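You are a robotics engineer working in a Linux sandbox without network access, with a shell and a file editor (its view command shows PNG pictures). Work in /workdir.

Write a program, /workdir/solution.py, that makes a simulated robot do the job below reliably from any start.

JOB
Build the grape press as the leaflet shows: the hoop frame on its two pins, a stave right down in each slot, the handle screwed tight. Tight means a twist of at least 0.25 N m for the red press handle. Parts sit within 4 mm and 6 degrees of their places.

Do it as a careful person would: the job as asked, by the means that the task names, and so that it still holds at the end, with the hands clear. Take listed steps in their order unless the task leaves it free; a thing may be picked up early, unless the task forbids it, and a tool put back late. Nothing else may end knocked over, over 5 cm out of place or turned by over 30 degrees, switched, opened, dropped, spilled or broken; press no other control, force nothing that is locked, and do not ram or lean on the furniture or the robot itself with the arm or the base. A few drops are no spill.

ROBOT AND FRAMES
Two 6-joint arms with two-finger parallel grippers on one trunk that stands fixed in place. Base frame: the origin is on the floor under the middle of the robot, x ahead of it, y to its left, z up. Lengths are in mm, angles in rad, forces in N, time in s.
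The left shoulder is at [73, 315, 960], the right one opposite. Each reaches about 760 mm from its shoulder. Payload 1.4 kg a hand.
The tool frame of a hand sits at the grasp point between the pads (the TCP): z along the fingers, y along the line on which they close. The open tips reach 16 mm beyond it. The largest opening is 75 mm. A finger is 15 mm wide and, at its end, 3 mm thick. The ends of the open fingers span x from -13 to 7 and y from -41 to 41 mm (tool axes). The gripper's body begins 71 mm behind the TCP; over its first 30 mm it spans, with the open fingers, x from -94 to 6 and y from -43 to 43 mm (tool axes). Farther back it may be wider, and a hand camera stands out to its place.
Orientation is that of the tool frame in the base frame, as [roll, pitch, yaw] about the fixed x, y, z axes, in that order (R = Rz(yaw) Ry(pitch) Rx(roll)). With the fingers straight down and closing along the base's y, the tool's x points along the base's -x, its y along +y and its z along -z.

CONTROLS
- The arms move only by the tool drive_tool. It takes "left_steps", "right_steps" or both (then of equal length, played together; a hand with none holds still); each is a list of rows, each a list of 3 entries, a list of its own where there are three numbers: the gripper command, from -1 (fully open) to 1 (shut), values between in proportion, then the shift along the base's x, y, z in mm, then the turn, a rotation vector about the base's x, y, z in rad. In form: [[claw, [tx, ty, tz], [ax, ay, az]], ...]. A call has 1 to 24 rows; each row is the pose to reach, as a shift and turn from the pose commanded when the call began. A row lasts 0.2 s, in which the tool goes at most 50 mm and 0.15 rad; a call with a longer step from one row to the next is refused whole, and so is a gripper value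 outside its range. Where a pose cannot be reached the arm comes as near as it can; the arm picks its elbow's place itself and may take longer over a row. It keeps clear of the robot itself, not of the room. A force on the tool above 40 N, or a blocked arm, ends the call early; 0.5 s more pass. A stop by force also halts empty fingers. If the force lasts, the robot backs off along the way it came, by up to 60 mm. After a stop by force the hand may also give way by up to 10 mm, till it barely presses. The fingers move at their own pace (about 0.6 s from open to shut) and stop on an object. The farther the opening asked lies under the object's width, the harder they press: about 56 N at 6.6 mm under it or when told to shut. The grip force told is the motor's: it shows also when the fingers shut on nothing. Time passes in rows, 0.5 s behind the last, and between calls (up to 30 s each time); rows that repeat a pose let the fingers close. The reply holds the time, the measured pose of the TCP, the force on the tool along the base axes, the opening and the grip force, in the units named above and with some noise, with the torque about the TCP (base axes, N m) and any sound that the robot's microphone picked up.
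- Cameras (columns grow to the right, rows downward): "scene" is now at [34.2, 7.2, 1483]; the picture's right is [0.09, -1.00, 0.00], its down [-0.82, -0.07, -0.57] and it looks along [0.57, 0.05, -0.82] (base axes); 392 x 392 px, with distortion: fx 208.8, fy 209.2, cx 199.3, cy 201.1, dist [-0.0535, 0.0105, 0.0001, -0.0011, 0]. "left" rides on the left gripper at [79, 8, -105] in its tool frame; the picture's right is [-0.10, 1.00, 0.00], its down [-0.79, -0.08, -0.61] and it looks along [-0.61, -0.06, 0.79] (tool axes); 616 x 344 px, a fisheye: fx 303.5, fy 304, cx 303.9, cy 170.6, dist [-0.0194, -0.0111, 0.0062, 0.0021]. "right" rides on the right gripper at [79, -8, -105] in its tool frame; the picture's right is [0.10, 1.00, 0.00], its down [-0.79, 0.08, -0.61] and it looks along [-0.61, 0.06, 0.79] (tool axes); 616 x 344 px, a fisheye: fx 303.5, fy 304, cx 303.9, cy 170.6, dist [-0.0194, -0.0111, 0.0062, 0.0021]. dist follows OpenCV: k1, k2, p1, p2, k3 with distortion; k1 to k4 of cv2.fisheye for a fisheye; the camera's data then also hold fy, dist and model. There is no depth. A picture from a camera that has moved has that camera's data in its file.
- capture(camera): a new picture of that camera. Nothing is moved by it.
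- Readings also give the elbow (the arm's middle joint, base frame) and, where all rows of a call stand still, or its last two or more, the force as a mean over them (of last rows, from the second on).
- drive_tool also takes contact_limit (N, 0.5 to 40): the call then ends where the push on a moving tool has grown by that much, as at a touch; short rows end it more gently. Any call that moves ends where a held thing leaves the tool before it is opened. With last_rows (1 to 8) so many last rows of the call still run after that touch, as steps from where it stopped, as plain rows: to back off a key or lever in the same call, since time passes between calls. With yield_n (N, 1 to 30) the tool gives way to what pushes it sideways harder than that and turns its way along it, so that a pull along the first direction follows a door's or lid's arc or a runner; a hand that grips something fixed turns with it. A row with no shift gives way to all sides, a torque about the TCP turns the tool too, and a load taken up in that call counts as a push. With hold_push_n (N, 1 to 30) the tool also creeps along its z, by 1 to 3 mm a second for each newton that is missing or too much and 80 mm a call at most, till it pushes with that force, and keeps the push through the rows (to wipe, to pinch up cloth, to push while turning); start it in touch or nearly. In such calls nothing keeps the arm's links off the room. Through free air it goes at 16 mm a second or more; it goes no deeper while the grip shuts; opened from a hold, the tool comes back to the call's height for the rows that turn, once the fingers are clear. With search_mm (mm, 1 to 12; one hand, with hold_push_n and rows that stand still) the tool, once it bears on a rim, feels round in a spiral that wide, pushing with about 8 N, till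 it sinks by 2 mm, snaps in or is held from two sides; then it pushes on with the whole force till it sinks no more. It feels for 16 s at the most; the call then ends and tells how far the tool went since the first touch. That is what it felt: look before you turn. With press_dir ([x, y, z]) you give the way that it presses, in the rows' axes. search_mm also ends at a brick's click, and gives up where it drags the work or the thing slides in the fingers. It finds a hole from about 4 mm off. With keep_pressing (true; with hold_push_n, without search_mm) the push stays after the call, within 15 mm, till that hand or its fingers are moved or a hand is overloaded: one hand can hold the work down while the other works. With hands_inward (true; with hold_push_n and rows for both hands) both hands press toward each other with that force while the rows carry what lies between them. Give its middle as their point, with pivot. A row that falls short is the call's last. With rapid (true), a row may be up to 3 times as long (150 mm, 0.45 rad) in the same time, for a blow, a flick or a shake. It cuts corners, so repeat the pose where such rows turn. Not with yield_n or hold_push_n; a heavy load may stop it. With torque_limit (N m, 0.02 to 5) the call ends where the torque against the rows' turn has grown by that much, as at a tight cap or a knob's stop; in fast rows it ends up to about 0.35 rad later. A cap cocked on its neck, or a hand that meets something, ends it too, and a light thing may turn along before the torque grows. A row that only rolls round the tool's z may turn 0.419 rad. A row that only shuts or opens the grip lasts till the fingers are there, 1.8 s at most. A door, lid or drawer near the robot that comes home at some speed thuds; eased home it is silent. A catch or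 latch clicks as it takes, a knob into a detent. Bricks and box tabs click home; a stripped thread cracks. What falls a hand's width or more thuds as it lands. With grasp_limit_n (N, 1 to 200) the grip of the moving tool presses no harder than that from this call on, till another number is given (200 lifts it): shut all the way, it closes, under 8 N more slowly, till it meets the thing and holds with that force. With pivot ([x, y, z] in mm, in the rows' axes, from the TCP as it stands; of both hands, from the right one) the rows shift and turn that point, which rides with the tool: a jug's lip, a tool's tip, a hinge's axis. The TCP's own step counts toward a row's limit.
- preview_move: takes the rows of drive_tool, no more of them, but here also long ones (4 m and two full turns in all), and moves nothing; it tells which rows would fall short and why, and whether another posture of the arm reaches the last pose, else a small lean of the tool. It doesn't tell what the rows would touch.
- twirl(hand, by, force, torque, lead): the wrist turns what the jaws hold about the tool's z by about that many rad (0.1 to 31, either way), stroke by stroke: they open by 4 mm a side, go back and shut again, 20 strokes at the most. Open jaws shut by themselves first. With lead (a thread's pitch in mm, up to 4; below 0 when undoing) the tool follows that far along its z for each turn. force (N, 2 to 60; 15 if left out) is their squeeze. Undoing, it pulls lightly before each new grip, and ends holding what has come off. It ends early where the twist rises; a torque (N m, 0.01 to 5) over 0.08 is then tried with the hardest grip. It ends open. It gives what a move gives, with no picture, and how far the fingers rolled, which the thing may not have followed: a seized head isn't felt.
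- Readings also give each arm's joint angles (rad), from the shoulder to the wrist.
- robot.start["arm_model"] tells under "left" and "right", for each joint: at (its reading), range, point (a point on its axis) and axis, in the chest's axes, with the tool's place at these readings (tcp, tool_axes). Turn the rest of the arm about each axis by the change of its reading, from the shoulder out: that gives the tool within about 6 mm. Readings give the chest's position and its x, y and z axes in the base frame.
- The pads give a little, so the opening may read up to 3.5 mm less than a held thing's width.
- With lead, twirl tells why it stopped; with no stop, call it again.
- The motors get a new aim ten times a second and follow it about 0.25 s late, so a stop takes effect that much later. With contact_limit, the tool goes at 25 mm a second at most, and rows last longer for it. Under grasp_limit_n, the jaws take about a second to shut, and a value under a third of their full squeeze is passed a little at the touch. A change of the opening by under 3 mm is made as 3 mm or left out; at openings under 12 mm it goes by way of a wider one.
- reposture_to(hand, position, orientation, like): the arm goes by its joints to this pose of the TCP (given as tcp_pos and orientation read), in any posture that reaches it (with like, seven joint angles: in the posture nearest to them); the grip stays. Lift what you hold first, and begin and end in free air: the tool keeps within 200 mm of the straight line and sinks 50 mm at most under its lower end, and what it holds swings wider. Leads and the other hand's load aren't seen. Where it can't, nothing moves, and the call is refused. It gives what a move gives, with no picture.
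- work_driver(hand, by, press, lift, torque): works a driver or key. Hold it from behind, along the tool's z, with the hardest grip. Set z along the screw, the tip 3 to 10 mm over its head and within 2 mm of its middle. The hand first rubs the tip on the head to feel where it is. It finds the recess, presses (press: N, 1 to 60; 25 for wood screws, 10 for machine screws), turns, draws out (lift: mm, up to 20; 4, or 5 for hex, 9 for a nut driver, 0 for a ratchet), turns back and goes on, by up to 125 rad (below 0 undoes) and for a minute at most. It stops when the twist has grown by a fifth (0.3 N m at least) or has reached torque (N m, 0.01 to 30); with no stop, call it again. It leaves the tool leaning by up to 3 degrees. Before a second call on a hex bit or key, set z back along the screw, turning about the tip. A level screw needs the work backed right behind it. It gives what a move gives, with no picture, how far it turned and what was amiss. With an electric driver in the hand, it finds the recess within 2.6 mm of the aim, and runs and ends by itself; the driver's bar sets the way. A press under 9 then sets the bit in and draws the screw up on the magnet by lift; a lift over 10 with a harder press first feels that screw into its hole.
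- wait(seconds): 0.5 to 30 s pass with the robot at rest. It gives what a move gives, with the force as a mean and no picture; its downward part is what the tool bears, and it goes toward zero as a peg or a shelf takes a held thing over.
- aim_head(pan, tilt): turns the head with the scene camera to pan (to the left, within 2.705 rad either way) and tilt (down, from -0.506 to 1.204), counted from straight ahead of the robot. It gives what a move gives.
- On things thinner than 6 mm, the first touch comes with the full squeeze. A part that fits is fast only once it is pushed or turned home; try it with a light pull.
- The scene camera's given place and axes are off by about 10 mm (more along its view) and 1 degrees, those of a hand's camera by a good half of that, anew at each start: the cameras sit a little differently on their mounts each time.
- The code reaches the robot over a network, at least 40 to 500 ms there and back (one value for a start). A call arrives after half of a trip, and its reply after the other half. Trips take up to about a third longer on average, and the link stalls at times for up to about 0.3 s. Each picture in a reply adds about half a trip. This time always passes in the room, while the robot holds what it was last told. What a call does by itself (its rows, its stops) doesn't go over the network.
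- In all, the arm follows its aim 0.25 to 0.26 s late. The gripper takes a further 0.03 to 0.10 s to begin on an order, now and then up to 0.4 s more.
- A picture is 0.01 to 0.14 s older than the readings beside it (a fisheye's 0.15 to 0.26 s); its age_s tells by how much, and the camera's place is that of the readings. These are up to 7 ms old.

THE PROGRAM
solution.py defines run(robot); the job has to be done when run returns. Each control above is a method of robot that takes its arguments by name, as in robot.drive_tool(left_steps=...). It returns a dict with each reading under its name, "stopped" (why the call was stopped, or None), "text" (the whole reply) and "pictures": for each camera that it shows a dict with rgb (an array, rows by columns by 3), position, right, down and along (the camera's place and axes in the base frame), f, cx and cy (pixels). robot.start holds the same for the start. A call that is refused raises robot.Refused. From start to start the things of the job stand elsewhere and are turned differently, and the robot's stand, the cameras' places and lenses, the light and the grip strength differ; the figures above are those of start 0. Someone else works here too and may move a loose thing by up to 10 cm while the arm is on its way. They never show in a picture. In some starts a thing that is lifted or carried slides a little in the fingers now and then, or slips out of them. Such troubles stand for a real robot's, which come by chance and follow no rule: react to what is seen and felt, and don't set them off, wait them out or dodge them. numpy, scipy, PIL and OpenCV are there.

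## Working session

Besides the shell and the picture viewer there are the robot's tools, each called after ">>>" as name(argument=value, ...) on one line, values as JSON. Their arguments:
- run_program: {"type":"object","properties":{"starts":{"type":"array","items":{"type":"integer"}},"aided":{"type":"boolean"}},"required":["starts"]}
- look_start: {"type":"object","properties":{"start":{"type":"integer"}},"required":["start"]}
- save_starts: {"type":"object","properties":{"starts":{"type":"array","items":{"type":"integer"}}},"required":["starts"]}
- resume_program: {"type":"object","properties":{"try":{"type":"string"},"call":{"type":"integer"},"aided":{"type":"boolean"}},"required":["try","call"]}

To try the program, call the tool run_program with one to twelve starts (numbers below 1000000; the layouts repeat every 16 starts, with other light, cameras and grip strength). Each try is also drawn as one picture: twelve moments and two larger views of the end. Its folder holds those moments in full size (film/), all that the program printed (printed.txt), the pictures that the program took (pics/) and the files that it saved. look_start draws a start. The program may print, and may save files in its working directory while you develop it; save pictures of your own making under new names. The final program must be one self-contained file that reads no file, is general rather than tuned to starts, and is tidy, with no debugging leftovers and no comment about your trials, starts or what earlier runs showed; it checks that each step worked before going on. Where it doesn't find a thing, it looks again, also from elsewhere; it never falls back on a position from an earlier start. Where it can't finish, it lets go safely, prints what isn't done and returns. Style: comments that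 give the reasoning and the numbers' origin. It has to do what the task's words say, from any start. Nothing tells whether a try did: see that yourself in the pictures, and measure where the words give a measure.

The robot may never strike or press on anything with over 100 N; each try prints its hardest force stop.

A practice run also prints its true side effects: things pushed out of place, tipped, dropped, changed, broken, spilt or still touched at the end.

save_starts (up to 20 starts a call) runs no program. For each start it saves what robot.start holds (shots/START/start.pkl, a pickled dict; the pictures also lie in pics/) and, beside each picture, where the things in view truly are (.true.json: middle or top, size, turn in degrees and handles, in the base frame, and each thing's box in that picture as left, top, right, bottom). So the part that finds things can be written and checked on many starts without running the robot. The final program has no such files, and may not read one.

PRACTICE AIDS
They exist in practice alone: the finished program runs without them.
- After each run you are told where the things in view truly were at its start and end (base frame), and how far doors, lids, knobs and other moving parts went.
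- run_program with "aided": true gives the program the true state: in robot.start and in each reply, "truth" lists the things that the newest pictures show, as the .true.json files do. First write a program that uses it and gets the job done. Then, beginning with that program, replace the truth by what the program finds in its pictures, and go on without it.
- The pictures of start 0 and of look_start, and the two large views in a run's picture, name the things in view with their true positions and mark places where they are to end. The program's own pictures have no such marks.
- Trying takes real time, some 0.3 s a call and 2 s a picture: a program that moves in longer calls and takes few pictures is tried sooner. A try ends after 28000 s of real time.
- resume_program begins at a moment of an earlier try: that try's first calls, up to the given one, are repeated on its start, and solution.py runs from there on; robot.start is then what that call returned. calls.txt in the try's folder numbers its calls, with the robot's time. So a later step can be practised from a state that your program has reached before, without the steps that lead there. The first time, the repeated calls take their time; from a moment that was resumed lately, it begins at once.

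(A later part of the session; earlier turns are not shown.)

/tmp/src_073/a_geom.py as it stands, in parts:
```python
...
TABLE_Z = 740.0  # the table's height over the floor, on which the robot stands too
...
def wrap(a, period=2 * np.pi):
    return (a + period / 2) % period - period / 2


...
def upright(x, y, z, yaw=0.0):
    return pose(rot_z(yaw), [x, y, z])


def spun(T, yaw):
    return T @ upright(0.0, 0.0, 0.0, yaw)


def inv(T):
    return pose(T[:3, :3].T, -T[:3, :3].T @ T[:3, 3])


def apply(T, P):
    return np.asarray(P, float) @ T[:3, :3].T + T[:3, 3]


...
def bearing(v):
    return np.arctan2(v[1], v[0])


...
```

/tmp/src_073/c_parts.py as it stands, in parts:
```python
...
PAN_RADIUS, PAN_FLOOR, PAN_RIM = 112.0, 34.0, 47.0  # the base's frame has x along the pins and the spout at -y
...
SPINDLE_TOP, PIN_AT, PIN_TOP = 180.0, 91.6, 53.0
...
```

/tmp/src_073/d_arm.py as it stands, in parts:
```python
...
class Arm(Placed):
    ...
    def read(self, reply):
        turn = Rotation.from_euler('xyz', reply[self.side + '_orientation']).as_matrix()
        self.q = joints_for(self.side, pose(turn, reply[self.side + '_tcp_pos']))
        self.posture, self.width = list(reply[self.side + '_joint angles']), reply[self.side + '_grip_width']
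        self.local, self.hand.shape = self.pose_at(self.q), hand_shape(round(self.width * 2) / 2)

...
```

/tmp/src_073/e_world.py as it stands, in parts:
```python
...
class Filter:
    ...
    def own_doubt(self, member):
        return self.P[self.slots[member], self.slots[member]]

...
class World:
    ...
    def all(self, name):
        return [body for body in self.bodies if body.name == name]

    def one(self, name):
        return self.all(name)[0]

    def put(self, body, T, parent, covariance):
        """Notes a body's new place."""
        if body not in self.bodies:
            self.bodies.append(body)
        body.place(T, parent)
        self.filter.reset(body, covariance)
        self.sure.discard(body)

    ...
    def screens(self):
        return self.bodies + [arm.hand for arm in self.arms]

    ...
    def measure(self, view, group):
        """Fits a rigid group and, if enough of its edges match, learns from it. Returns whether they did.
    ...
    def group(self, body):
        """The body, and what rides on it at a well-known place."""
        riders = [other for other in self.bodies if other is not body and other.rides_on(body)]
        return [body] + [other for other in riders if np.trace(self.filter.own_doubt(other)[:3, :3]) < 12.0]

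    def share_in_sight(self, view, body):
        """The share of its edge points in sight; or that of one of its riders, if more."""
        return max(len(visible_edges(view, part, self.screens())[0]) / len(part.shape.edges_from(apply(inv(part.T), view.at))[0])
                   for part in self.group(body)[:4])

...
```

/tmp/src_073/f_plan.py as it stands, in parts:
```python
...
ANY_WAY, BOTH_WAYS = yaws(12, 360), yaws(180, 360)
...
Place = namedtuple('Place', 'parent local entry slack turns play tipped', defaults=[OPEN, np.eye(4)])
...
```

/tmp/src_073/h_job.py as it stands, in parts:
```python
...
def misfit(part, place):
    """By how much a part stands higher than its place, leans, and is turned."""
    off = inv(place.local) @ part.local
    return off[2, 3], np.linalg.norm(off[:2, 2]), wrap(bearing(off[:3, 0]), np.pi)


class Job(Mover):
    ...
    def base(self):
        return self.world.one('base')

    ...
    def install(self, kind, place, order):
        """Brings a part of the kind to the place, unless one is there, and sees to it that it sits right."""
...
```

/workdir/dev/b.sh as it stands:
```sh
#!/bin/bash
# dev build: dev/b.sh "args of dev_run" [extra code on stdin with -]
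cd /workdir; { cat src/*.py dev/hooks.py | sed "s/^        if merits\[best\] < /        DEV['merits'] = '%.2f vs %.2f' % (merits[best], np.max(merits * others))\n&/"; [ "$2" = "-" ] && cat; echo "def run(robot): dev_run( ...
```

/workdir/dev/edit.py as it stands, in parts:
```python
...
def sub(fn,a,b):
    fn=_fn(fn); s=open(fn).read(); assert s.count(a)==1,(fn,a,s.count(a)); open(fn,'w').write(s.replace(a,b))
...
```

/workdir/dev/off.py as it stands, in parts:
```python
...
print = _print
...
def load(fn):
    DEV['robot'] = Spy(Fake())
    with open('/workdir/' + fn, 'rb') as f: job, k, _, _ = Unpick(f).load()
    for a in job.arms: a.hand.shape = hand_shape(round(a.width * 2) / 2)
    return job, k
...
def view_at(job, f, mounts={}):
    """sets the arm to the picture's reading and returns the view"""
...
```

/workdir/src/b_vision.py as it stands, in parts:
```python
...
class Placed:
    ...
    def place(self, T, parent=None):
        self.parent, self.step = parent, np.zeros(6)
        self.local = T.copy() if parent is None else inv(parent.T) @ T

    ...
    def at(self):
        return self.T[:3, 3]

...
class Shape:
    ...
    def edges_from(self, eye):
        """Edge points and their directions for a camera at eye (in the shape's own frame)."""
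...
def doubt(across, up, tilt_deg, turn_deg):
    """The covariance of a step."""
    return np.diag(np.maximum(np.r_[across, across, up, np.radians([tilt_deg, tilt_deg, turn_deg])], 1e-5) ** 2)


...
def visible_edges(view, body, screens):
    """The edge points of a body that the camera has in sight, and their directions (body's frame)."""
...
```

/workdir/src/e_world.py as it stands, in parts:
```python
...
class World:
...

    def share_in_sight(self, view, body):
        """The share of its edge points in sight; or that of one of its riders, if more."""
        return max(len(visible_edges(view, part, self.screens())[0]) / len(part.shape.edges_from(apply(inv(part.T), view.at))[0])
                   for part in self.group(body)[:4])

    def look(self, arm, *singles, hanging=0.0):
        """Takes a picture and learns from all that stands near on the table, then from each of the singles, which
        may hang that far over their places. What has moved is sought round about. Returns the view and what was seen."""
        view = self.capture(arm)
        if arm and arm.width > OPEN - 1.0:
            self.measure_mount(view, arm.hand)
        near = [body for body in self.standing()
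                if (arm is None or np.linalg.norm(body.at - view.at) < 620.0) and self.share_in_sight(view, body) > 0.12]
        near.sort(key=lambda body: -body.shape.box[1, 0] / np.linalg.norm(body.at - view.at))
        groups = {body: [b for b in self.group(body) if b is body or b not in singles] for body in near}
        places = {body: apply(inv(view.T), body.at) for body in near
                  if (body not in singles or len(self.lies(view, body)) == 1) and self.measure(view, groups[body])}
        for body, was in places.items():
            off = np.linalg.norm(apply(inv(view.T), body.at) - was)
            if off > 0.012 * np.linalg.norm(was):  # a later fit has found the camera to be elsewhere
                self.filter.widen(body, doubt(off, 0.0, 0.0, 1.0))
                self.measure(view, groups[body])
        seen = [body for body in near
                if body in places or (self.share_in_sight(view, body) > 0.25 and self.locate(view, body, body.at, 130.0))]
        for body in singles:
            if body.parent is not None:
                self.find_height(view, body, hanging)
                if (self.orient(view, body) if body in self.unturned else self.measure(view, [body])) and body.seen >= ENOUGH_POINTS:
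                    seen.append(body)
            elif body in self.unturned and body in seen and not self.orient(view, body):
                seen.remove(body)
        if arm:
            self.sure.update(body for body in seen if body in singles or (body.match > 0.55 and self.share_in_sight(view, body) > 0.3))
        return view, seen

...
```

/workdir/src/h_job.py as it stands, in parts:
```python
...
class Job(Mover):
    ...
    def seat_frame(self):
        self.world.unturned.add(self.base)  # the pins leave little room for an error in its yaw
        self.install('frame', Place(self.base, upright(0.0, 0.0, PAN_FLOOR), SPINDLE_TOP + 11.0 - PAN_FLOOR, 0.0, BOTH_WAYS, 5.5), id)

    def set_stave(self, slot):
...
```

```bash
cd /workdir; grep -v "   as" runs/075_start237/log.txt | cut -c1-190 | awk '/===== 6/,/===== 7/' | tail -22; echo ...; awk '/===== 8/,0' runs/075_start237/log.txt | cut -c1-190; cat > /tmp/t5.py <<'E'
exec(open('/workdir/dev/off.py').read())
import time
job,_=load('runs/075_start237/ck09.pkl'); w=job.world
b=job.base; w.put(b,upright(429,55,TABLE_Z,np.radians(-95)),None,doubt(5,3,0.5,2))
v=view_at(job,'/workdir/runs/074_start237/pics/467_left.json')
t=time.time()
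print([(p.kind,round(len(visible_edges(v,p,w.screens())[0])/len(p.shape.edges_from(apply(inv(p.T),v.at))[0]),2)) for p in w.group(b)],time.time()-t)
print(w.measure(v,w.group(b)),b.match,[p.seen for p in w.group(b)])
E
python /tmp/t5.py; sed -n '/^def visible_edges/,/^def /p' src/b_vision.py
```

```text
 343.3 c167   slide [ 0.  0. 55.] short [-2.1 -0.7 -0.2] F [-1.2, 0.1, -0.4] lag [-3.8 -0.7  1.4  1.6  0.5 -0.7]
 343.3 c168 look 37 left coll:0.89/79(0.9,0.1) bloc:0.93/101(0.3,0.2)
 350.9 c171   settle left 2 at [450.8  56.4 949.8] miss [ 0.1 -0.4  0.2] [3.2 0.8 4.2] lag [-1.9  2.6 -6.2  2.6  3.4  6.5]
 350.9 c172 look 38 left base:0.79/229(0.5,0.1) bloc:0.86/101(0.1,0.1)
 356.6 c175   settle left 3 at [449.6  56.2 950.6] miss [ 1.3 -0.3 -0.6] [-1.4 -1.  -0.9] lag [ 1.   4.4 -4.8 -0.4 -1.  -2. ]
 359.2 c177   slide [ -0.  -0. -26.] short [ 1.2 -0.8  3.2] F [0.1, -0.8, -1.6] lag [ 0.1 -1.3 -9.7  5.  -1.1 -3.3]
 361.6 c179   slide [ -0.  -0. -38.] short [ 1.9 -1.3  1.7] F [-0.8, -1.7, 0.0] lag [-0.5  0.9 -7.3 -0.8 -0.5 -2.2]
 363.8 c181   grip 48.0 -> 48.1 at [451.7  56.  887.6]
 365.8 c183 look 39 left base:0.81/192(0.2,0.1) coll:0.89/89(1.2,0.1) bloc:0.95/76(1.2,1.2)
 365.8 c183 MISFIT block high 0.3 tilt 0.7 turn -1.0 xy [-0.4  0.9]
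 365.8 c183 MISFIT block high 0.3 tilt 0.7 turn -1.0 xy [-0.4  0.9]
 365.8 c184 look 40 left base:0.81/192(0.1,0.0) coll:0.91/89(0.3,0.0) bloc:0.95/76(1.2,0.1)
 365.8 c184 MISFIT block high 0.1 tilt 0.1 turn -1.0 xy [-0.3  1. ]
 365.8 c184 MISFIT block high -0.1 tilt 0.1 turn 0.2 xy [-0.8  0.4]
 365.8 c185 look 41 left base:0.85/193(0.1,0.0) coll:0.91/89(0.1,0.0) bloc:0.90/78(0.8,0.2)
 365.8 c185 MISFIT block high 0.2 tilt 0.1 turn 0.4 xy [-0.6  0.1]
 365.8 c185 MISFIT block high 0.5 tilt 0.0 turn 0.5 xy [0.5 0.3]
 365.8 c186 look 42 left base:0.87/270(0.1,0.0) coll:0.92/89(0.1,0.0) !bloc:0.00/0(0.0,0.0)
 372.8 c187   settle left 1 at [406.3  73.2 962.2] miss [ 0.3  1.  -2.6] [4.2 4.6 4.3] lag [ 2.7  3.   4.3 -1.9  0.1 -0.9]
 372.8 c188 look 43 left hand:0.96(0.0) base:0.76/633(0.5,0.1) fram:0.66/393(0.6,0.1) coll:0.94/89(0.8,0.1) bloc:0.61/79(1.0,0.1)
 372.8 c188 MISFIT block high 0.3 tilt 0.1 turn 0.6 xy [0.8 0.2]
 372.8 c188 ===== 7 frame
...
 499.2 c255 ===== 8 blocks in line
 499.2 c255 MISFIT block high 0.1 tilt 0.1 turn -0.9 xy [-0.2  1. ]
 499.2 c256 look 62 left hand:0.90(0.0) base:0.68/992(0.1,0.1) coll:0.91/88(0.3,0.0) bloc:0.85/151(1.2,1.1)
 499.2 c256 MISFIT block high 0.5 tilt 0.1 turn -2.0 xy [-0.5  0.9]
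 499.2 c256 MISFIT block high 0.2 tilt 0.1 turn 0.4 xy [-0.6  0.1]
 499.2 c257 look 63 left hand:0.90(0.0) base:0.70/1048(0.1,0.0) coll:0.93/88(0.3,0.0) bloc:0.82/93(0.9,0.5)
 499.2 c257 MISFIT block high 0.2 tilt 0.2 turn 0.8 xy [-0.8  0.1]
 499.2 c257 MISFIT block high 0.3 tilt 0.1 turn 0.6 xy [0.8 0.2]
 499.2 c258 look 64 left hand:0.90(0.0) base:0.72/1065(0.1,0.0) coll:0.93/88(0.3,0.0) bloc:0.73/73(0.6,1.1)
 499.2 c258 MISFIT block high 0.2 tilt 0.0 turn 1.6 xy [ 0.5 -0.1]
 499.2 c258 ===== end
[('base', 0.07), ('frame', 0.18), ('board', 0.01), ('strainer', 0.0), ('block', 0.27), ('block', 0.0), ('block', 0.34)] 0.0348665714263916
True 0.7117117117117117 [44, 279, 3, 0, 48, 0, 70]
def visible_edges(view, body, screens):
    """The edge points of a body that the camera has in sight, and their directions (body's frame)."""
    T, camera = body.T, view.at
    eye = apply(inv(T), camera)
    points, tangents = body.shape.edges_from(eye)
    keep = view.inside(view.project(apply(T, points))) & (np.abs(np.sum(unit(points - eye) * tangents, 1)) < 0.97)
    points, tangents = points[keep], tangents[keep]
    for screen in [body] + [other for other in screens if other is not body]:
        if len(points):
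            to_screen = inv(screen.T)
            start, ends = apply(to_screen, camera), apply(to_screen @ T, points)
            low, high = screen.shape.box
            if np.all(np.minimum(start, ends.min(0)) < high) and np.all(np.maximum(start, ends.max(0)) > low):
                keep = ~screen.shape.hides(start, ends, 1.0 if screen.kind == 'hand' and screen is not body else -0.4)
                points, tangents = points[keep], tangents[keep]
    return points, tangents


def image_normals(view, T, points, tangents):
```

```bash
cd /workdir; grep "MISFIT frame" runs/075_start237/log.txt; cat > /tmp/t6.py <<'E'
exec(open('/workdir/dev/off.py').read())
import re
for f in ['runs/075_start237/ck09.pkl']+[f[9:] for f in sorted(glob.glob('/workdir/runs/06[124]_start*/ck09.pkl'))]:
    out=[]
    for ck in ('09','21'):
        try: job,_=load(f.replace('09.pkl',ck+'.pkl'))
        except Exception as e: continue
        w=job.world; fr=w.one('frame')
        out.append('base %.1f frame-local %.1f xy %s sd %.1f | blocks %s'%(np.degrees(job.base.yaw), np.degrees(wrap(bearing(fr.local[:3,0]),np.pi)), fr.local[:2,3], np.degrees(np.sqrt(w.filter.own_doubt(fr)[5,5])), [round(float(np.degrees(wrap(bearing(b.local[:3,0]),np.pi/2))),1) for b in sorted(w.all('block'),key=lambda b:b.at[2])]))
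    print(f[5:17],' || '.join(out))
E
python /tmp/t6.py
```

```text
 499.2 c255 MISFIT frame high -0.1 tilt 0.3 turn 2.1 xy [-0.3  0.1]
075_start237 base -93.5 frame-local 2.0 xy [-0.3 -0. ] sd 0.4 | blocks [1.6, 0.8, -2.1]
061_start192 base -86.1 frame-local 0.3 xy [ 0.1 -0.1] sd 0.4 | blocks [-0.1, 1.7, -0.9] || base -86.4 frame-local 0.5 xy [ 0.1 -0.1] sd 0.4 | blocks [0.2, 2.0, -0.6]
061_start193 base -84.8 frame-local -0.0 xy [0.1 0.3] sd 0.4 | blocks [0.2, 1.4, -0.5] || base -85.3 frame-local 0.4 xy [0.1 0.4] sd 0.3 | blocks [0.7, 1.9, -0.0]
061_start194 base -95.5 frame-local 0.1 xy [-0.1 -0.1] sd 0.4 | blocks [-0.0, 0.6, 0.4] || base -95.3 frame-local -0.1 xy [-0.1 -0.1] sd 0.4 | blocks [-0.2, 0.5, 0.2]
061_start195 base -91.0 frame-local -0.2 xy [-0.   0.1] sd 0.4 | blocks [-0.3, -0.7, 2.1] || base -91.2 frame-local -0.2 xy [-0.   0.1] sd 0.4 | blocks [-0.3, -0.7, 2.2]
061_start196 base -83.8 frame-local 0.2 xy [0.1 0.1] sd 0.3 | blocks [0.1, -0.6, 0.5] || base -84.0 frame-local 0.2 xy [0.1 0.1] sd 0.3 | blocks [0.2, -0.5, 0.6]
061_start197 base 178.6 frame-local 0.2 xy [0.1 0.1] sd 0.4 | blocks [2.6, 1.1, -0.1] || base 178.8 frame-local 0.2 xy [0.  0.1] sd 0.4 | blocks [2.6, 1.0, -0.1]
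061_start198 base -91.8 frame-local -0.6 xy [-0.5 -0.2] sd 0.4 | blocks [2.8, -1.0, -1.3] || base -91.8 frame-local -0.5 xy [-0.5 -0.2] sd 0.4 | blocks [2.9, -0.9, -1.2]
061_start199 base -88.5 frame-local 0.0 xy [-0.1  0.2] sd 0.4 | blocks [-0.1, -0.3, 1.8] || base -88.8 frame-local 0.0 xy [-0.1  0.2] sd 0.3 | blocks [-0.1, -0.2, 1.8]
061_start200 base -88.7 frame-local 0.3 xy [-0.1  0. ] sd 0.4 | blocks [0.6, 0.9, -0.4] || base -88.8 frame-local 0.4 xy [-0.2  0. ] sd 0.4 | blocks [0.7, 1.0, -0.3]
061_start201 base -134.3 frame-local 0.6 xy [0.1 0. ] sd 0.4 | blocks [1.4, -0.2, -0.7] || base -134.3 frame-local 0.6 xy [ 0.2 -0.1] sd 0.4 | blocks [1.5, -0.2, -0.7]
061_start202 base -96.0 frame-local -0.0 xy [ 0.1 -0.1] sd 0.4 | blocks [-0.2, -0.1, -0.4] || base -96.1 frame-local 0.3 xy [-0.1 -0.2] sd 0.4 | blocks [0.0, 0.2, -0.2]
061_start203 base -103.1 frame-local 0.8 xy [0.1 0.2] sd 0.4 | blocks [2.8, 1.0, 1.0] || base -103.5 frame-local 0.9 xy [-0.   0.1] sd 0.4 | blocks [2.9, 1.1, 1.0]
062_start204 base -90.2 frame-local -0.8 xy [0.  0.3] sd 1.1 | blocks [-3.2, -3.9, 0.4] || base -91.3 frame-local -0.4 xy [0.1 0.3] sd 1.1 | blocks [-2.8, -3.4, 0.8]
062_start205 base -92.5 frame-local 0.6 xy [0.  0.1] sd 0.4 | blocks [0.5, 1.2, 1.5] || base -92.8 frame-local 0.8 xy [-0.   0.2] sd 0.4 | blocks [0.8, 1.4, 1.7]
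062_start207 base -90.3 frame-local -0.1 xy [-0.2  0.1] sd 0.4 | blocks [-1.1, 0.8, -1.2] || base -90.0 frame-local 0.0 xy [-0.3  0.1] sd 0.4 | blocks [-1.0, 0.9, -1.1]
062_start208 base -85.3 frame-local 0.2 xy [-0.2  0.2] sd 0.4 | blocks [-0.5, -0.2, -0.8] || base -85.4 frame-local 0.2 xy [-0.2  0.2] sd 0.4 | blocks [-0.3, -0.0, -0.6]
062_start209 base -87.8 frame-local -0.0 xy [-0.1  0.2] sd 0.4 | blocks [-1.0, -0.0, -0.3] || base -88.4 frame-local 0.0 xy [-0.1  0.2] sd 0.4 | blocks [-0.9, 0.1, -0.3]
062_start210 base -95.4 frame-local 0.2 xy [-0.5  0.1] sd 0.4 | blocks [0.7, 0.9, 2.5] || base -95.3 frame-local 0.2 xy [-0.5  0.1] sd 0.4 | blocks [0.6, 0.8, 2.5]
062_start211 base -90.6 frame-local 0.4 xy [ 0.2 -0. ] sd 0.4 | blocks [-0.5, 1.1, 0.1] || base -90.8 frame-local 0.5 xy [ 0.1 -0. ] sd 0.4 | blocks [-0.4, 1.1, 0.1]
062_start212 base -81.3 frame-local -2.3 xy [-0.1  0.3] sd 0.4 | blocks [-0.8, 0.3, 1.4] || base -82.9 frame-local -2.0 xy [-0.2  0.4] sd 0.4 | blocks [-0.5, 0.6, 1.8]
062_start213 base 179.0 frame-local -0.3 xy [0.7 0.2] sd 0.3 | blocks [-0.2, 0.7, 0.9] || base 179.0 frame-local -0.3 xy [0.7 0.2] sd 0.3 | blocks [-0.2, 0.7, 0.9]
062_start214 base -91.2 frame-local -0.5 xy [ 0.1 -0.4] sd 0.4 | blocks [-3.1, -0.3, -2.8] || base -91.0 frame-local -0.5 xy [ 0.1 -0.4] sd 0.4 | blocks [-3.1, -0.3, -2.8]
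062_start219 base -104.2 frame-local -0.1 xy [ 0.2 -0. ] sd 0.4 | blocks [-0.6, -1.2, -1.8] || base -104.3 frame-local 0.0 xy [ 0.2 -0.1] sd 0.3 | blocks [-0.5, -1.0, -1.7]
064_start215 base -88.7 frame-local 0.4 xy [-0.2  0.1] sd 0.3 | blocks [1.0, 0.6, 0.6] || base -88.6 frame-local 0.4 xy [-0.3  0.1] sd 0.3 | blocks [0.9, 0.6, 0.5]
064_start216 base -88.4 frame-local 0.6 xy [0.1 0.2] sd 0.4 | blocks [-0.1, -0.5, -2.6] || base -88.4 frame-local 0.6 xy [0.1 0.1] sd 0.3 | blocks [-0.1, -0.5, -2.5]
064_start217 base -135.5 frame-local -0.2 xy [0.  0.2] sd 0.4 | blocks [-1.3, -0.2, 2.2] || base -135.2 frame-local -0.3 xy [0.  0.2] sd 0.4 | blocks [-1.3, -0.3, 2.2]
064_start218 base -96.0 frame-local 0.4 xy [-0.1  0.8] sd 0.4 | blocks [0.3, 1.6, 3.1] || base -96.2 frame-local 0.6 xy [-0.1  0.7] sd 0.4 | blocks [0.6, 1.8, 3.4]
064_start220 base -92.5 frame-local 0.0 xy [ 0.  -0.3] sd 0.3 | blocks [0.6, 0.3, -0.3] || base -92.5 frame-local 0.0 xy [ 0.1 -0.3] sd 0.3 | blocks [0.6, 0.2, -0.3]
064_start221 base -91.7 frame-local 0.1 xy [-0.3  0.1] sd 0.4 | blocks [1.4, 1.2, -1.2]
064_start222 base -93.4 frame-local -0.0 xy [-0.2 -0.1] sd 0.4 | blocks [-2.2, -0.7, -1.2] || base -93.5 frame-local -0.0 xy [-0.2 -0.1] sd 0.4 | blocks [-2.2, -0.7, -1.2]
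064_start223 base -95.5 frame-local 0.5 xy [0.6 0.2] sd 0.4 | blocks [-0.0, 0.4, 2.2] || base -95.4 frame-local 0.3 xy [0.5 0.2] sd 0.4 | blocks [-0.2, 0.3, 2.0]
064_start224 base -87.4 frame-local 0.2 xy [ 0.1 -0.3] sd 0.4 | blocks [-0.5, -1.3, -0.4] || base -87.5 frame-local 0.3 xy [ 0.1 -0.2] sd 0.4 | blocks [-0.5, -1.1, -0.4]
064_start225 base -87.8 frame-local 0.4 xy [0.3 0.5] sd 0.4 | blocks [0.3, 0.4, 0.1] || base -88.5 frame-local 0.7 xy [0.3 0.6] sd 0.3 | blocks [0.6, 0.7, 0.4]
064_start226 base -90.4 frame-local -0.2 xy [-0.1  0.2] sd 0.4 | blocks [0.0, 0.8, 2.9] || base -90.4 frame-local -0.1 xy [-0.1  0.2] sd 0.3 | blocks [0.1, 0.8, 3.0]
064_start227 base -94.3 frame-local 0.0 xy [ 0.4 -0.2] sd 0.4 | blocks [0.1, 0.6, -0.4] || base -94.2 frame-local -0.0 xy [ 0.4 -0.4] sd 0.4 | blocks [-0.0, 0.5, -0.4]
```

```bash
cd /workdir; for r in 062_start212 062_start211 062_start210 061_start203; do echo $r $(awk '/===== 9 /,/===== 21/' runs/$r/log.txt | grep -c "slide \[ *-\?0\. *-\?0\. *26\.\]"); done; sed -n '/^class Placed/,/^def visible_edges/p' src/b_vision.py | head -70; awk '/===== 7/,/===== 8/' runs/075_start237/log.txt | grep -v settle | cut -c1-170
```

```text
062_start212 1
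062_start211 0
062_start210 0
061_start203 0
class Placed:
    """Something with a pose T. It may ride on a parent, and a fit that is under way shifts it by step."""

    def place(self, T, parent=None):
        self.parent, self.step = parent, np.zeros(6)
        self.local = T.copy() if parent is None else inv(parent.T) @ T

    @property
    def T(self):
        T = self.local if self.parent is None else self.parent.T @ self.local
        return moved(T, self.step) if self.step.any() else T

    @property
    def at(self):
        return self.T[:3, 3]

    @property
    def yaw(self):
        return bearing(self.T[:3, 0])

    def rides_on(self, other):
        return self is other or (self.parent is not None and self.parent.rides_on(other))

    def slopes(self):
        """The steps per unit of its errors. These are a step in the parent's axes."""
        return np.eye(6) if self.parent is None else np.kron(np.eye(2), self.parent.T[:3, :3])

    def correct(self, change):
        self.local = moved(self.local, change)


class View(Placed):
    """One picture with its lens. T is the camera's pose (columns: right, down, along)."""

    def __init__(self, pic, teal=None):
        self.rgb = np.ascontiguousarray(pic['rgb'])
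        self.focal = np.array([pic['f'], pic.get('fy', pic['f'])], float)
        self.centre = np.array([pic['cx'], pic['cy']], float)
        self.dist = np.asarray(pic['dist'], float)
        self.fisheye = pic.get('model') == 'fisheye'
        u, _, vt = np.linalg.svd(np.c_[pic['right'], pic['down'], pic['along']])
        self.given = pose(u @ vt, pic['position'])
        self.place(self.given)
        # A root of the intensity shows the edges of the dark frame as well as those of pale wood.
        self.soft = cv2.GaussianBlur(self.rgb.astype(np.float32), (0, 0), 0.7)
        r, g, b = cv2.split(np.sqrt(self.soft + 12.0) * 20.0)
        tone = cv2.merge([(r + g + b) / 3.0, r - g, 0.6 * ((r + g) / 2.0 - b)])
        self.gx = cv2.Sobel(tone, cv2.CV_32F, 1, 0, ksize=3, scale=0.125)
        self.gy = cv2.Sobel(tone, cv2.CV_32F, 0, 1, ksize=3, scale=0.125)
        logs = np.log(self.soft + 10.0)
        self.colour = np.dstack([logs[..., 0] - logs[..., 1], logs[..., 1] - logs[..., 2], self.soft[..., 1]])
        self.teal = self.table_colour(teal)
        self.stuff = self.stuff_maps()

    def table_colour(self, known):
        """The table top's (log red/green, log green/blue, green): the white balance for all else."""
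        colour = self.colour[4::6, 4::6].reshape(-1, 3)
        colour = colour[colour[:, 2] > 70.0]
        # Nothing else in the room is nearly as poor in red as the table top.
        limit = np.percentile(colour[:, 0], 5) + 0.05 if known is None else known[0] + 0.04
        top = colour[colour[:, 0] < limit]
        if len(top) < 60:
            return known if known is not None else np.array([-0.17, 0.07, 160.0])
        return np.median(top, 0) if known is None else np.r_[known[:2], np.median(top[:, 2])]

    def stuff_maps(self):
        """For each material, how much each pixel looks like it (0 to 1).

        Against the table, the two log ratios rise by about (0.6, 0.55) on wood, (1.4, 0) on red paint,
        (0.4, 1) on brass and (0.3, 0.1) on bare steel; the dark parts are less than half as bright."""
 372.8 c188 ===== 7 frame
 372.8 c189   orient base False -93 -> -93 0.00 vs 0.00 0.4s
 372.8 c189 look 44 left hand:0.96(0.0) base:0.73/712(0.0,0.0) fram:0.67/392(0.1,0.0) coll:0.94/89(0.2,0.0)
 377.0 c191   orient base False -93 -> -93 0.00 vs 0.00 0.4s
 377.0 c191 look 45 left hand:0.95(0.0) base:0.71/742(0.4,0.1) fram:0.66/453(0.2,0.0) coll:0.94/89(0.2,0.0)
 381.2 c193   orient base True -93 -> -93 0.33 vs 0.06 0.8s
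 381.2 c193 look 46 left hand:0.95(0.0) base:0.76/705(0.6,0.1) coll:0.85/47(0.7,0.1) base:0.76/705(0.2,1.1)
 381.2 c194 look 47 left hand:0.95(0.0) base:0.77/705(0.1,0.0) coll:0.83/47(0.2,0.0)
 387.3 c196   orient frame True -0 -> 90 0.54 vs 0.04 0.7s
 387.3 c196 look 48 left hand:0.95(0.0) fram:0.79/877(0.9,0.1) base:0.80>>0.90/187(0.6,1.2) fram:0.81/916(0.3,0.1)
 387.3 c196 grip frame left hold [-1.  58.9 34.  63.  16.  28.   0. ] tilt 25 turns 0 0 0.1s
 387.3 c196 grip frame left hold [-1.  58.9 34.  63.  16.  28.   0. ] tilt 25 turns 0 0 0.1s
 387.3 c196 grip frame left hold [-0.5 34.  58.9 63.  16.  28.   0. ] tilt 25 turns 0 0 0.1s
 394.7 c198 look 49 left fram:0.89/729(2.0,0.3)
 397.1 c200 look 50 left rack:0.85/231(0.5,0.1) fram:0.80/742(0.9,0.4)
 407.8 c207   slide [ -0.  -0. -30.] short [1.9 0.7 0.8] F [-0.5, 1.0, 0.4] lag [-0.8  3.1 -8.   1.8  5.6 -0.1]
 409.0 c208   grip 0.0 -> 16.5 at [500.3 369.9 818.6]
 411.0 c209   slide [ 0.  0. 55.] short [-1.7  0.4  2.7] F [0.1, 0.5, -5.1] lag [-0.7 -8.6  3.1  5.   3.7 -8.2]
 411.0 c210 look 51 left fram:0.66/682(1.2,0.2)
 420.3 c213 look 52 left fram:0.26>>0.69/698(5.6,0.5)
 422.4 c215 look 53 left fram:0.70/699(0.1,0.0)
 427.2 c218   slide [ -0.  -0. -26.] short [ 1.7 -0.1  0.2] F [-0.3, -1.0, -3.8] lag [-1.3  4.8 -9.2  6.3 -5.4 -3.7]
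 429.8 c221   slide [-0. -0. -4.] short [ 0.5 -0.1 -1.5] F [-1.5, -0.5, -2.4] lag [-0.9  5.  -2.5 -0.1 -1.3 -4.5]
 431.9 c223   grip 28.0 -> 27.5 at [365.5 652.2 824.5]
 433.5 c225 look 54 left fram:0.84/725(1.2,0.5)
 433.5 c225 grip frame left hold [-1.  58.9 34.  63.  16.  28.   0. ] tilt 37 turns 0 180 0.5s
 437.8 c227 look 55 left fram:0.82/689(0.7,0.2) rack:0.81/492(0.8,0.0)
 440.6 c229 look 56 left fram:0.76/702(0.2,0.0) rack:0.84/432(0.6,0.1)
 445.3 c232   slide [ -0.  -0. -30.] short [1.9 0.3 1.3] F [-0.3, 0.6, 0.3] lag [-2.6 -1.3 -1.9 -3.  -0.7 -1. ]
 446.5 c233   grip 0.0 -> 16.8 at [399.8 651.6 818.4]
 448.3 c234   slide [ 0.  0. 55.] short [-0.3 -2.4  2.4] F [-1.3, -2.5, -4.4] lag [ -2.2 -11.1   9.8   1.2  -1.7  -4.6]
 448.3 c235 look 57 left rack:0.66/128(2.7,0.3) fram:0.74/662(1.6,1.1)
 468.9 c240   watcher far 390 across 0.57 elev 26
 468.9 c241 look 58 left rack:0.83/526(2.0,0.1) fram:0.74/666(0.1,0.1)
 468.9 c242 look 59 right hand:0.86(0.1) base:0.71/548(1.2,0.1) fram:0.75/954(1.5,0.1)
 474.9 c245   slide [ -0.  -0. -26.] short [-0.5 -0.7  0.5] F [-1.0, 0.9, -5.0] lag [-0.2  0.4 -3.5  3.  -5.2 -3.2]
 479.3 c247   slide [  -0.   -0. -131.] short [ 0.6  0.1 -0.6] F [-1.8, 0.3, -2.1] lag [-0.2  3.3 -1.6 -1.9  2.6 -4.8]
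 481.3 c249   grip 21.5 -> 21.8 at [411.2 102.8 852.3]
 484.5 c251 look 60 left rack:0.85/496(0.5,0.1) fram:0.94/123(0.2,0.9)
 499.2 c255 look 61 left hand:0.91(0.0) base:0.62>>0.71/494(1.4,1.9) coll:0.93/88(1.7,0.1) fram:0.68/659(0.4,2.2)
 499.2 c255 MISFIT frame high -0.1 tilt 0.3 turn 2.1 xy [-0.3  0.1]
 499.2 c255 ===== 8 blocks in line
```

```bash
cd /workdir; grep -n "share_in_sight" src/*.py dev/*.py | cut -c1-160; cat > /tmp/e.py <<'E'
exec(open('/workdir/dev/edit.py').read())
sub('e','''    def share_in_sight(self, view, body):
        """The share of its edge points in sight; or that of one of its riders, if more."""
        return max(len(visible_edges(view, part, self.screens())[0]) / len(part.shape.edges_from(apply(inv(part.T), view.at))[0])
                   for part in self.group(body)[:4])
''','''    def in_sight(self, view, body, share, riders=2):
        """Whether more than that share of the edge points are in sight, of the body itself or of so many of its riders."""
        shows = (len(visible_edges(view, part, self.screens())[0]) > share * len(part.shape.edges_from(apply(inv(part.T), view.at))[0])
                 for part in self.group(body))
        return next(shows) or riders in itertools.accumulate(shows)
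''')
sub('e',"self.share_in_sight(view, body) > 0.12]","self.in_sight(view, body, 0.12, riders=1)]")
sub('e',"self.share_in_sight(view, body) > 0.25 and","self.in_sight(view, body, 0.25) and")
sub('e',"self.share_in_sight(view, body) > 0.3))","self.in_sight(view, body, 0.3)))")
sub('h','''        self.install('frame', Place(self.base, upright(0.0, 0.0, PAN_FLOOR), SPINDLE_TOP + 11.0 - PAN_FLOOR, 0.0, BOTH_WAYS, 5.5), id)
''','''        place = Place(self.base, upright(0.0, 0.0, PAN_FLOOR), SPINDLE_TOP + 11.0 - PAN_FLOOR, 0.0, BOTH_WAYS, 5.5)
        self.install('frame', place, id)
        # On its pins the frame has the base's yaw, and shows it far better than the spout does.
        riders = {part: part.T for part in self.world.bodies if part.parent is self.base}
        self.base.place(spun(self.base.T, misfit(self.world.one('frame'), place)[2]))
        for part, T in riders.items():
            part.place(T, self.base)
''')
E
python /tmp/e.py; grep -n "def spun" -A4 src/a_geom.py; cat src/d_arm.py
```

```text
src/e_world.py:207:    def share_in_sight(self, view, body):
src/e_world.py:219:                if (arm is None or np.linalg.norm(body.at - view.at) < 620.0) and self.share_in_sight(view, body) > 0.12]
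src/e_world.py:230:                if body in places or (self.share_in_sight(view, body) > 0.25 and self.locate(view, body, body.at, 130.0))]
src/e_world.py:239:            self.sure.update(body for body in seen if body in singles or (body.match > 0.55 and self.share_in_sight(view, body) > 0.3))
77:def spun(T, yaw):
78-    return T @ upright(0.0, 0.0, 0.0, yaw)
79-
80-
81-def inv(T):


# ----------------------------------------------------------------------------------------------
# An arm: what its readings mean, and how to move it truly
# ----------------------------------------------------------------------------------------------

STIFFNESS = np.array([80e3, 80e3, 80e3, 10e3, 10e3, 10e3])  # N mm per rad of a joint's lag, from lag against force
# By how much friction holds each joint behind its command, turning backward and forward, as measured at rest.
LAGS = np.array([[-3.0, -13.0, -9.0, -1.0, -5.5, -5.0], [4.0, 11.5, 2.5, 4.5, 4.5, 3.0]]) * 1e-3
RUN_UP = np.array([10.0, 0.0, 0.0, 0.0, 9.0, 9.0]) * 1e-3  # more than the backlash of the joints that bear no weight
# An arm's errors, sized from comparing its readings with its camera: the six joints' zeros; the sag of three joints;
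# two links' lengths and the sideways offset; a step at the tool; a step at the shoulder; and a rest that is local.
REST_ERROR = np.array([0.5, 0.5, 0.5, 2e-3, 2e-3, 2e-3])
ERROR_SIZE = np.r_[0.01, 0.02, 0.02, 0.055, 0.025, 0.035, 0.01, 0.01, 0.01, 3.0, 3.0, 3.0,
                   1.0, 1.0, 3.0, 6e-3, 6e-3, 1e-3, 12.0, 6.0, 7.0, 8e-3, 8e-3, 1e-3, REST_ERROR]
NO_WRENCH = np.zeros(6)


class Setback(Exception):
    """A step did not work; it can be tried again."""


def wrench_of(force, lever=(0.0, 0.0, 0.0)):
    """The wrench of a force that acts lever away from the TCP."""
    return np.r_[force, np.cross(lever, force)]


def true_pose(side, q, errors):
    upper, fore, hand = np.sin(np.cumsum(q[1:4]) - [0.0, FOREARM_BEND, 0.0])
    q = q + errors[:6]
    q[1:4] += errors[6:9] * [0.6 * upper + 0.4 * fore, fore, hand]  # sag grows with the weight's lever
    elbow, wrist, T = links(side, q)
    shoulder = ARM_AXIS[side] + rot_z(q[0]) @ SHOULDER
    T[:3, 3] += errors[9:12] @ [(elbow - shoulder) / UPPER_ARM, (wrist - elbow) / FOREARM, toward(q[0] + np.pi / 2)]
    T = shifted(T @ moved(np.eye(4), errors[12:18]), -shoulder)
    return moved(shifted(moved(np.eye(4), errors[18:24]) @ T, shoulder), errors[24:])


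class Arm(Placed):
    """T is the tool's true pose as far as it is known. Paths are lists of joint angles, one for each row."""

    def __init__(self, robot, side, on_reply):
        self.robot, self.side, self.on_reply = robot, side, on_reply
        self.axis, self.errors = ARM_AXIS[side], np.zeros(len(ERROR_SIZE))
        self.parent, self.step, self.lags, self.turned = None, np.zeros(6), LAGS.copy(), np.zeros(6)
        self.load, self.claw, self.q = None, -1.0, None
        self.hand = Body('hand', hand_shape(OPEN), np.eye(4))
        self.hand.parent = self
        self.read(robot.start)
        self.forget()

    def read(self, reply):
        turn = Rotation.from_euler('xyz', reply[self.side + '_orientation']).as_matrix()
        self.q = joints_for(self.side, pose(turn, reply[self.side + '_tcp_pos']))
        self.posture, self.width = list(reply[self.side + '_joint angles']), reply[self.side + '_grip_width']
        self.local, self.hand.shape = self.pose_at(self.q), hand_shape(round(self.width * 2) / 2)

    def distance(self, points):
        """From the arm's upright axis."""
        return np.linalg.norm(np.asarray(points)[..., :2] - self.axis[:2], axis=-1)

    def pose_at(self, q):
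        return true_pose(self.side, q, self.errors)

    def slopes(self):
        return slopes(lambda errors: true_pose(self.side, self.q, errors), self.errors)

    def correct(self, change):
        self.errors = self.errors + change
        self.local = self.pose_at(self.q)

    def solve(self, T, rounds=3):
        """The joint readings at which the tool truly has the pose T."""
        told = T
        for _ in range(rounds):
            q = joints_for(self.side, told)
            told = T @ inv(self.pose_at(q)) @ forward(self.side, q)
        return joints_for(self.side, told)

    def forget(self):
        """Rows count from the pose last commanded, which is unknown at first, after a stop and after a push by force."""
        self.aim, self.led, self.commanded, self.in_step = self.q, self.q, forward(self.side, self.q), False

    def resync(self):
        """Makes the commanded pose known again, if need be: it becomes the present one, which also ends any push."""
        if not self.in_step:
            self.forget()
            turn = Rotation.from_matrix(self.commanded[:3, :3]).as_euler('xyz')
            with contextlib.suppress(self.robot.Refused):
                self.on_reply(self.robot.reposture_to(hand=self.side, position=self.commanded[:3, 3].tolist(),
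                                                      orientation=turn.tolist(), like=self.posture))
                self.in_step = True

    def drive(self, steps, **options):
        """Plays rows of shift and turn with the present grip."""
        rows = [[self.claw, step[:3].tolist(), step[3:].tolist()] for step in steps]
        try:
            reply = self.robot.drive_tool(**{self.side + '_steps': rows}, **options)
        except self.robot.Refused as refusal:
            raise Setback(f'a move of the {self.side} arm was refused: {refusal}') from refusal
        self.on_reply(reply)
        # A row that falls short also ends the call; only the text tells of that.
        trouble = reply['stopped'] or next((line for line in reply['text'].splitlines() if 'out of reach' in line), None)
        if trouble or options:
            self.forget()
        if trouble:
            raise Setback(trouble)

    def send(self, poses):
        """Plays commanded poses, with more rows between them where a step would be too long."""
        rows, last = [], self.commanded
        for T in poses:
            step = step_between(last, T)
            n = int(max(np.linalg.norm(step[:3]) / 48.0, np.linalg.norm(step[3:]) / 0.145)) + 1
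            rows += [moved(last, step * (k + 1) / n) for k in range(n)]
            last = T
        for part in np.array_split(np.array(rows), (len(rows) + 23) // 24):
            self.drive([step_between(self.commanded, T) for T in part])
            self.commanded = part[-1]

    def lead(self, q, wrench):
        """How far the joints' commands must lead for the tool to exert the wrench and bear its load."""
        if self.load is not None:
            lever = self.pose_at(q)[:3, :3] @ apply(self.load.local, self.load.shape.box.mean(0))
            wrench = wrench + wrench_of(WEIGHTS[self.load.name] * UP, lever)
        return slopes(lambda angles: forward(self.side, angles), q).T @ wrench / STIFFNESS if wrench.any() else 0.0

    def follow(self, path, wrench=NO_WRENCH, hold=1):
        """Goes along the path, each joint led by its lag. The wrench may be one for each row."""
        poses = []
        for q, exerted in zip(path, np.broadcast_to(wrench, (len(path), 6))):
            led = q + self.lead(q, exerted)
            change, self.aim, self.led = led - self.led, q, led
            back = (change * self.turned < 0.0) & (np.abs(change) > 6e-4)
            self.turned = np.where(back, change, self.turned + np.copysign(change, self.turned))  # since it last reversed
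            lag = np.where(self.turned < 0.0, *self.lags)
            lag[1] *= 0.1 + 0.9 * self.distance(forward(self.side, q)[:3, 3]) / 480.0  # grows with the load
            poses.append(forward(self.side, np.clip(led + lag, LOWEST - RESERVE, HIGHEST + RESERVE)))
        self.send(poses + poses[-1:] * hold)

    def learn_lags(self):
        """To be called at rest in free air. The joints stick and slip, so one miss counts only in part."""
        ran = np.abs(self.turned) > np.where(RUN_UP > 0.0, 0.005, 0.05)
        miss = self.aim - self.q
        miss[1:4] -= miss[2] * np.array([-0.5, 1.0, -0.5])  # noise in the readings, where it hardly moves the tool
        self.lags[(self.turned >= 0.0).astype(int), np.arange(6)] += 0.25 * ran * np.clip(miss, -0.006, 0.006)
        self.lags = np.clip(self.lags, LAGS - 0.005, LAGS + 0.005)

    def insist(self, most=3.0):
        """Brings the tool to the height aimed at, against a sticking shoulder or with up to most N on what is under it."""
        force, give = 0.0, np.sum(slopes(lambda q: forward(self.side, q), self.aim)[2] ** 2 / STIFFNESS)  # mm a newton
        while abs(self.shortfall()[2]) > 1.8 and abs(force) < most:
            force += np.sign(force or self.shortfall()[2]) * np.clip(abs(self.shortfall()[2]) / give, 0.6, most - abs(force) + 0.01)
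            self.follow([self.aim], wrench_of(force * UP), hold=0)
            if force * self.shortfall()[2] < 0.0:
                break

    def shortfall(self):
        return self.pose_at(self.aim)[:3, 3] - self.at

    def line(self, T, pace):
        """The path straight from the pose aimed at to T, at up to pace mm a row."""
        start = self.pose_at(self.aim)
        step = step_between(start, T)
        n = int(max(np.linalg.norm(step[:3]), 300.0 * np.linalg.norm(step[3:])) / pace) + 1
        return [self.solve(moved(start, step * (k + 1) / n)) for k in range(n)]

    def slide(self, by, pace=12.0, insist=0.0):
        """Shifts the tool straight; returns by how much it falls short, as a vector."""
        self.follow(self.line(shifted(self.pose_at(self.aim), by), pace))
        self.insist(insist)
        return self.shortfall()

    def swing(self, point, turn):
        """Turns the tool about the upright through the point."""
        about = upright(*point)
        self.follow(self.line(spun(about, turn) @ inv(about) @ self.pose_at(self.aim), 7.0))

    def wiggle(self, point):
        """Swings to and fro till what has jammed under the tool sinks."""
        for turn in (0.045, -0.09, 0.045):
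            if self.shortfall()[2] < -8.0:
                self.swing(point, turn)
        return self.shortfall()

    def settle(self, T, path=(), rounds=5):
        """Comes to rest at T in free air, ready to go straight down from there.

        The three sideways joints always come from the same side, so their backlash repeats. Sinking leaves
        them as they are, so the run-up is repeated till they stand right."""
        q = self.solve(T)
        for tries in range(rounds):
            if tries == 3:  # a miss that lasts may lie in the commanded pose
                self.in_step = False
                self.resync()
            self.follow([*path] + [q - share * RUN_UP for share in (1.0, 1.0, 0.6, 0.3, 0.0)])
            if np.linalg.norm((T[:3, 3] - self.at) / [12.0, 12.0, 30.0]) > 1.0:  # more than friction and sag explain
                self.in_step = False
                raise Setback(f'the {self.side} arm did not get to its place')
            self.learn_lags()
            path, miss = (), step_between(self.pose_at(np.where(RUN_UP > 0.0, self.q, q)), T)
            if np.linalg.norm(miss[:3]) < 0.8 and np.linalg.norm(miss[3:]) < 0.006:
                break
        if self.shortfall()[2] > 3.0:
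            self.insist()

    def rise(self, height):
        """Goes straight up by the height, or as far as the joints allow."""
        path = self.line(shifted(self.pose_at(self.aim), height * UP), 15.0)
        self.follow([self.aim, *itertools.takewhile(lambda q: leeway(q) > min(leeway(self.aim) - 0.01, 0.02), path)])

    def aim_grip(self, width):
        """Sets the opening for the rows to come; 0 holds with the full force."""
        self.claw = float(np.clip(1.0 - 2.0 * width / OPEN, -1.0, 1.0))

    def open_to(self, width):
        self.aim_grip(width)
        self.send([self.commanded] * 2)
```

```bash
cd /workdir; cat dev/dr.sh; timeout 560 dev/dr.sh 0 1 5 9 11 13; dev/b.sh ""; tail -1 solution.py
```

```text
#!/bin/bash
# dev/dr.sh N... : dry runs on two cores, summary only; details in /tmp/d1.txt /tmp/d2.txt
cd /workdir; A=(); B=(); i=0; for s in "$@"; do if ((i++ % 2)); then A+=($s); else B+=($s); fi; done
python dev/dry.py "${A[@]}" > /tmp/d1.txt 2>&1 & python dev/dry.py "${B[@]}" > /tmp/d2.txt 2>&1; wait
cat /tmp/d1.txt /tmp/d2.txt | sort -n | awk '{n=0;w=0;t=0; for(i=1;i<=NF;i++){if($i~/!!|LIMIT|Error/)n++; if($i~/NOW|BAD/)w++; if($i~/>T/)t++}; printf "%s:%s b%d nw%d r%d %s | ", $1,$2,n,w,t,$NF}'; echo
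0:10s b0 nw0 r2 crankL40 | 1:14s b0 nw0 r3 crankL40 | 5:9s b0 nw0 r2 crankR40 | 9:7s b0 nw0 r0 crankR40 | 11:17s b0 nw0 r1 crankR40 | 13:9s b0 nw0 r1 crankL40 | 
def run(robot): dev_run(robot, )
```

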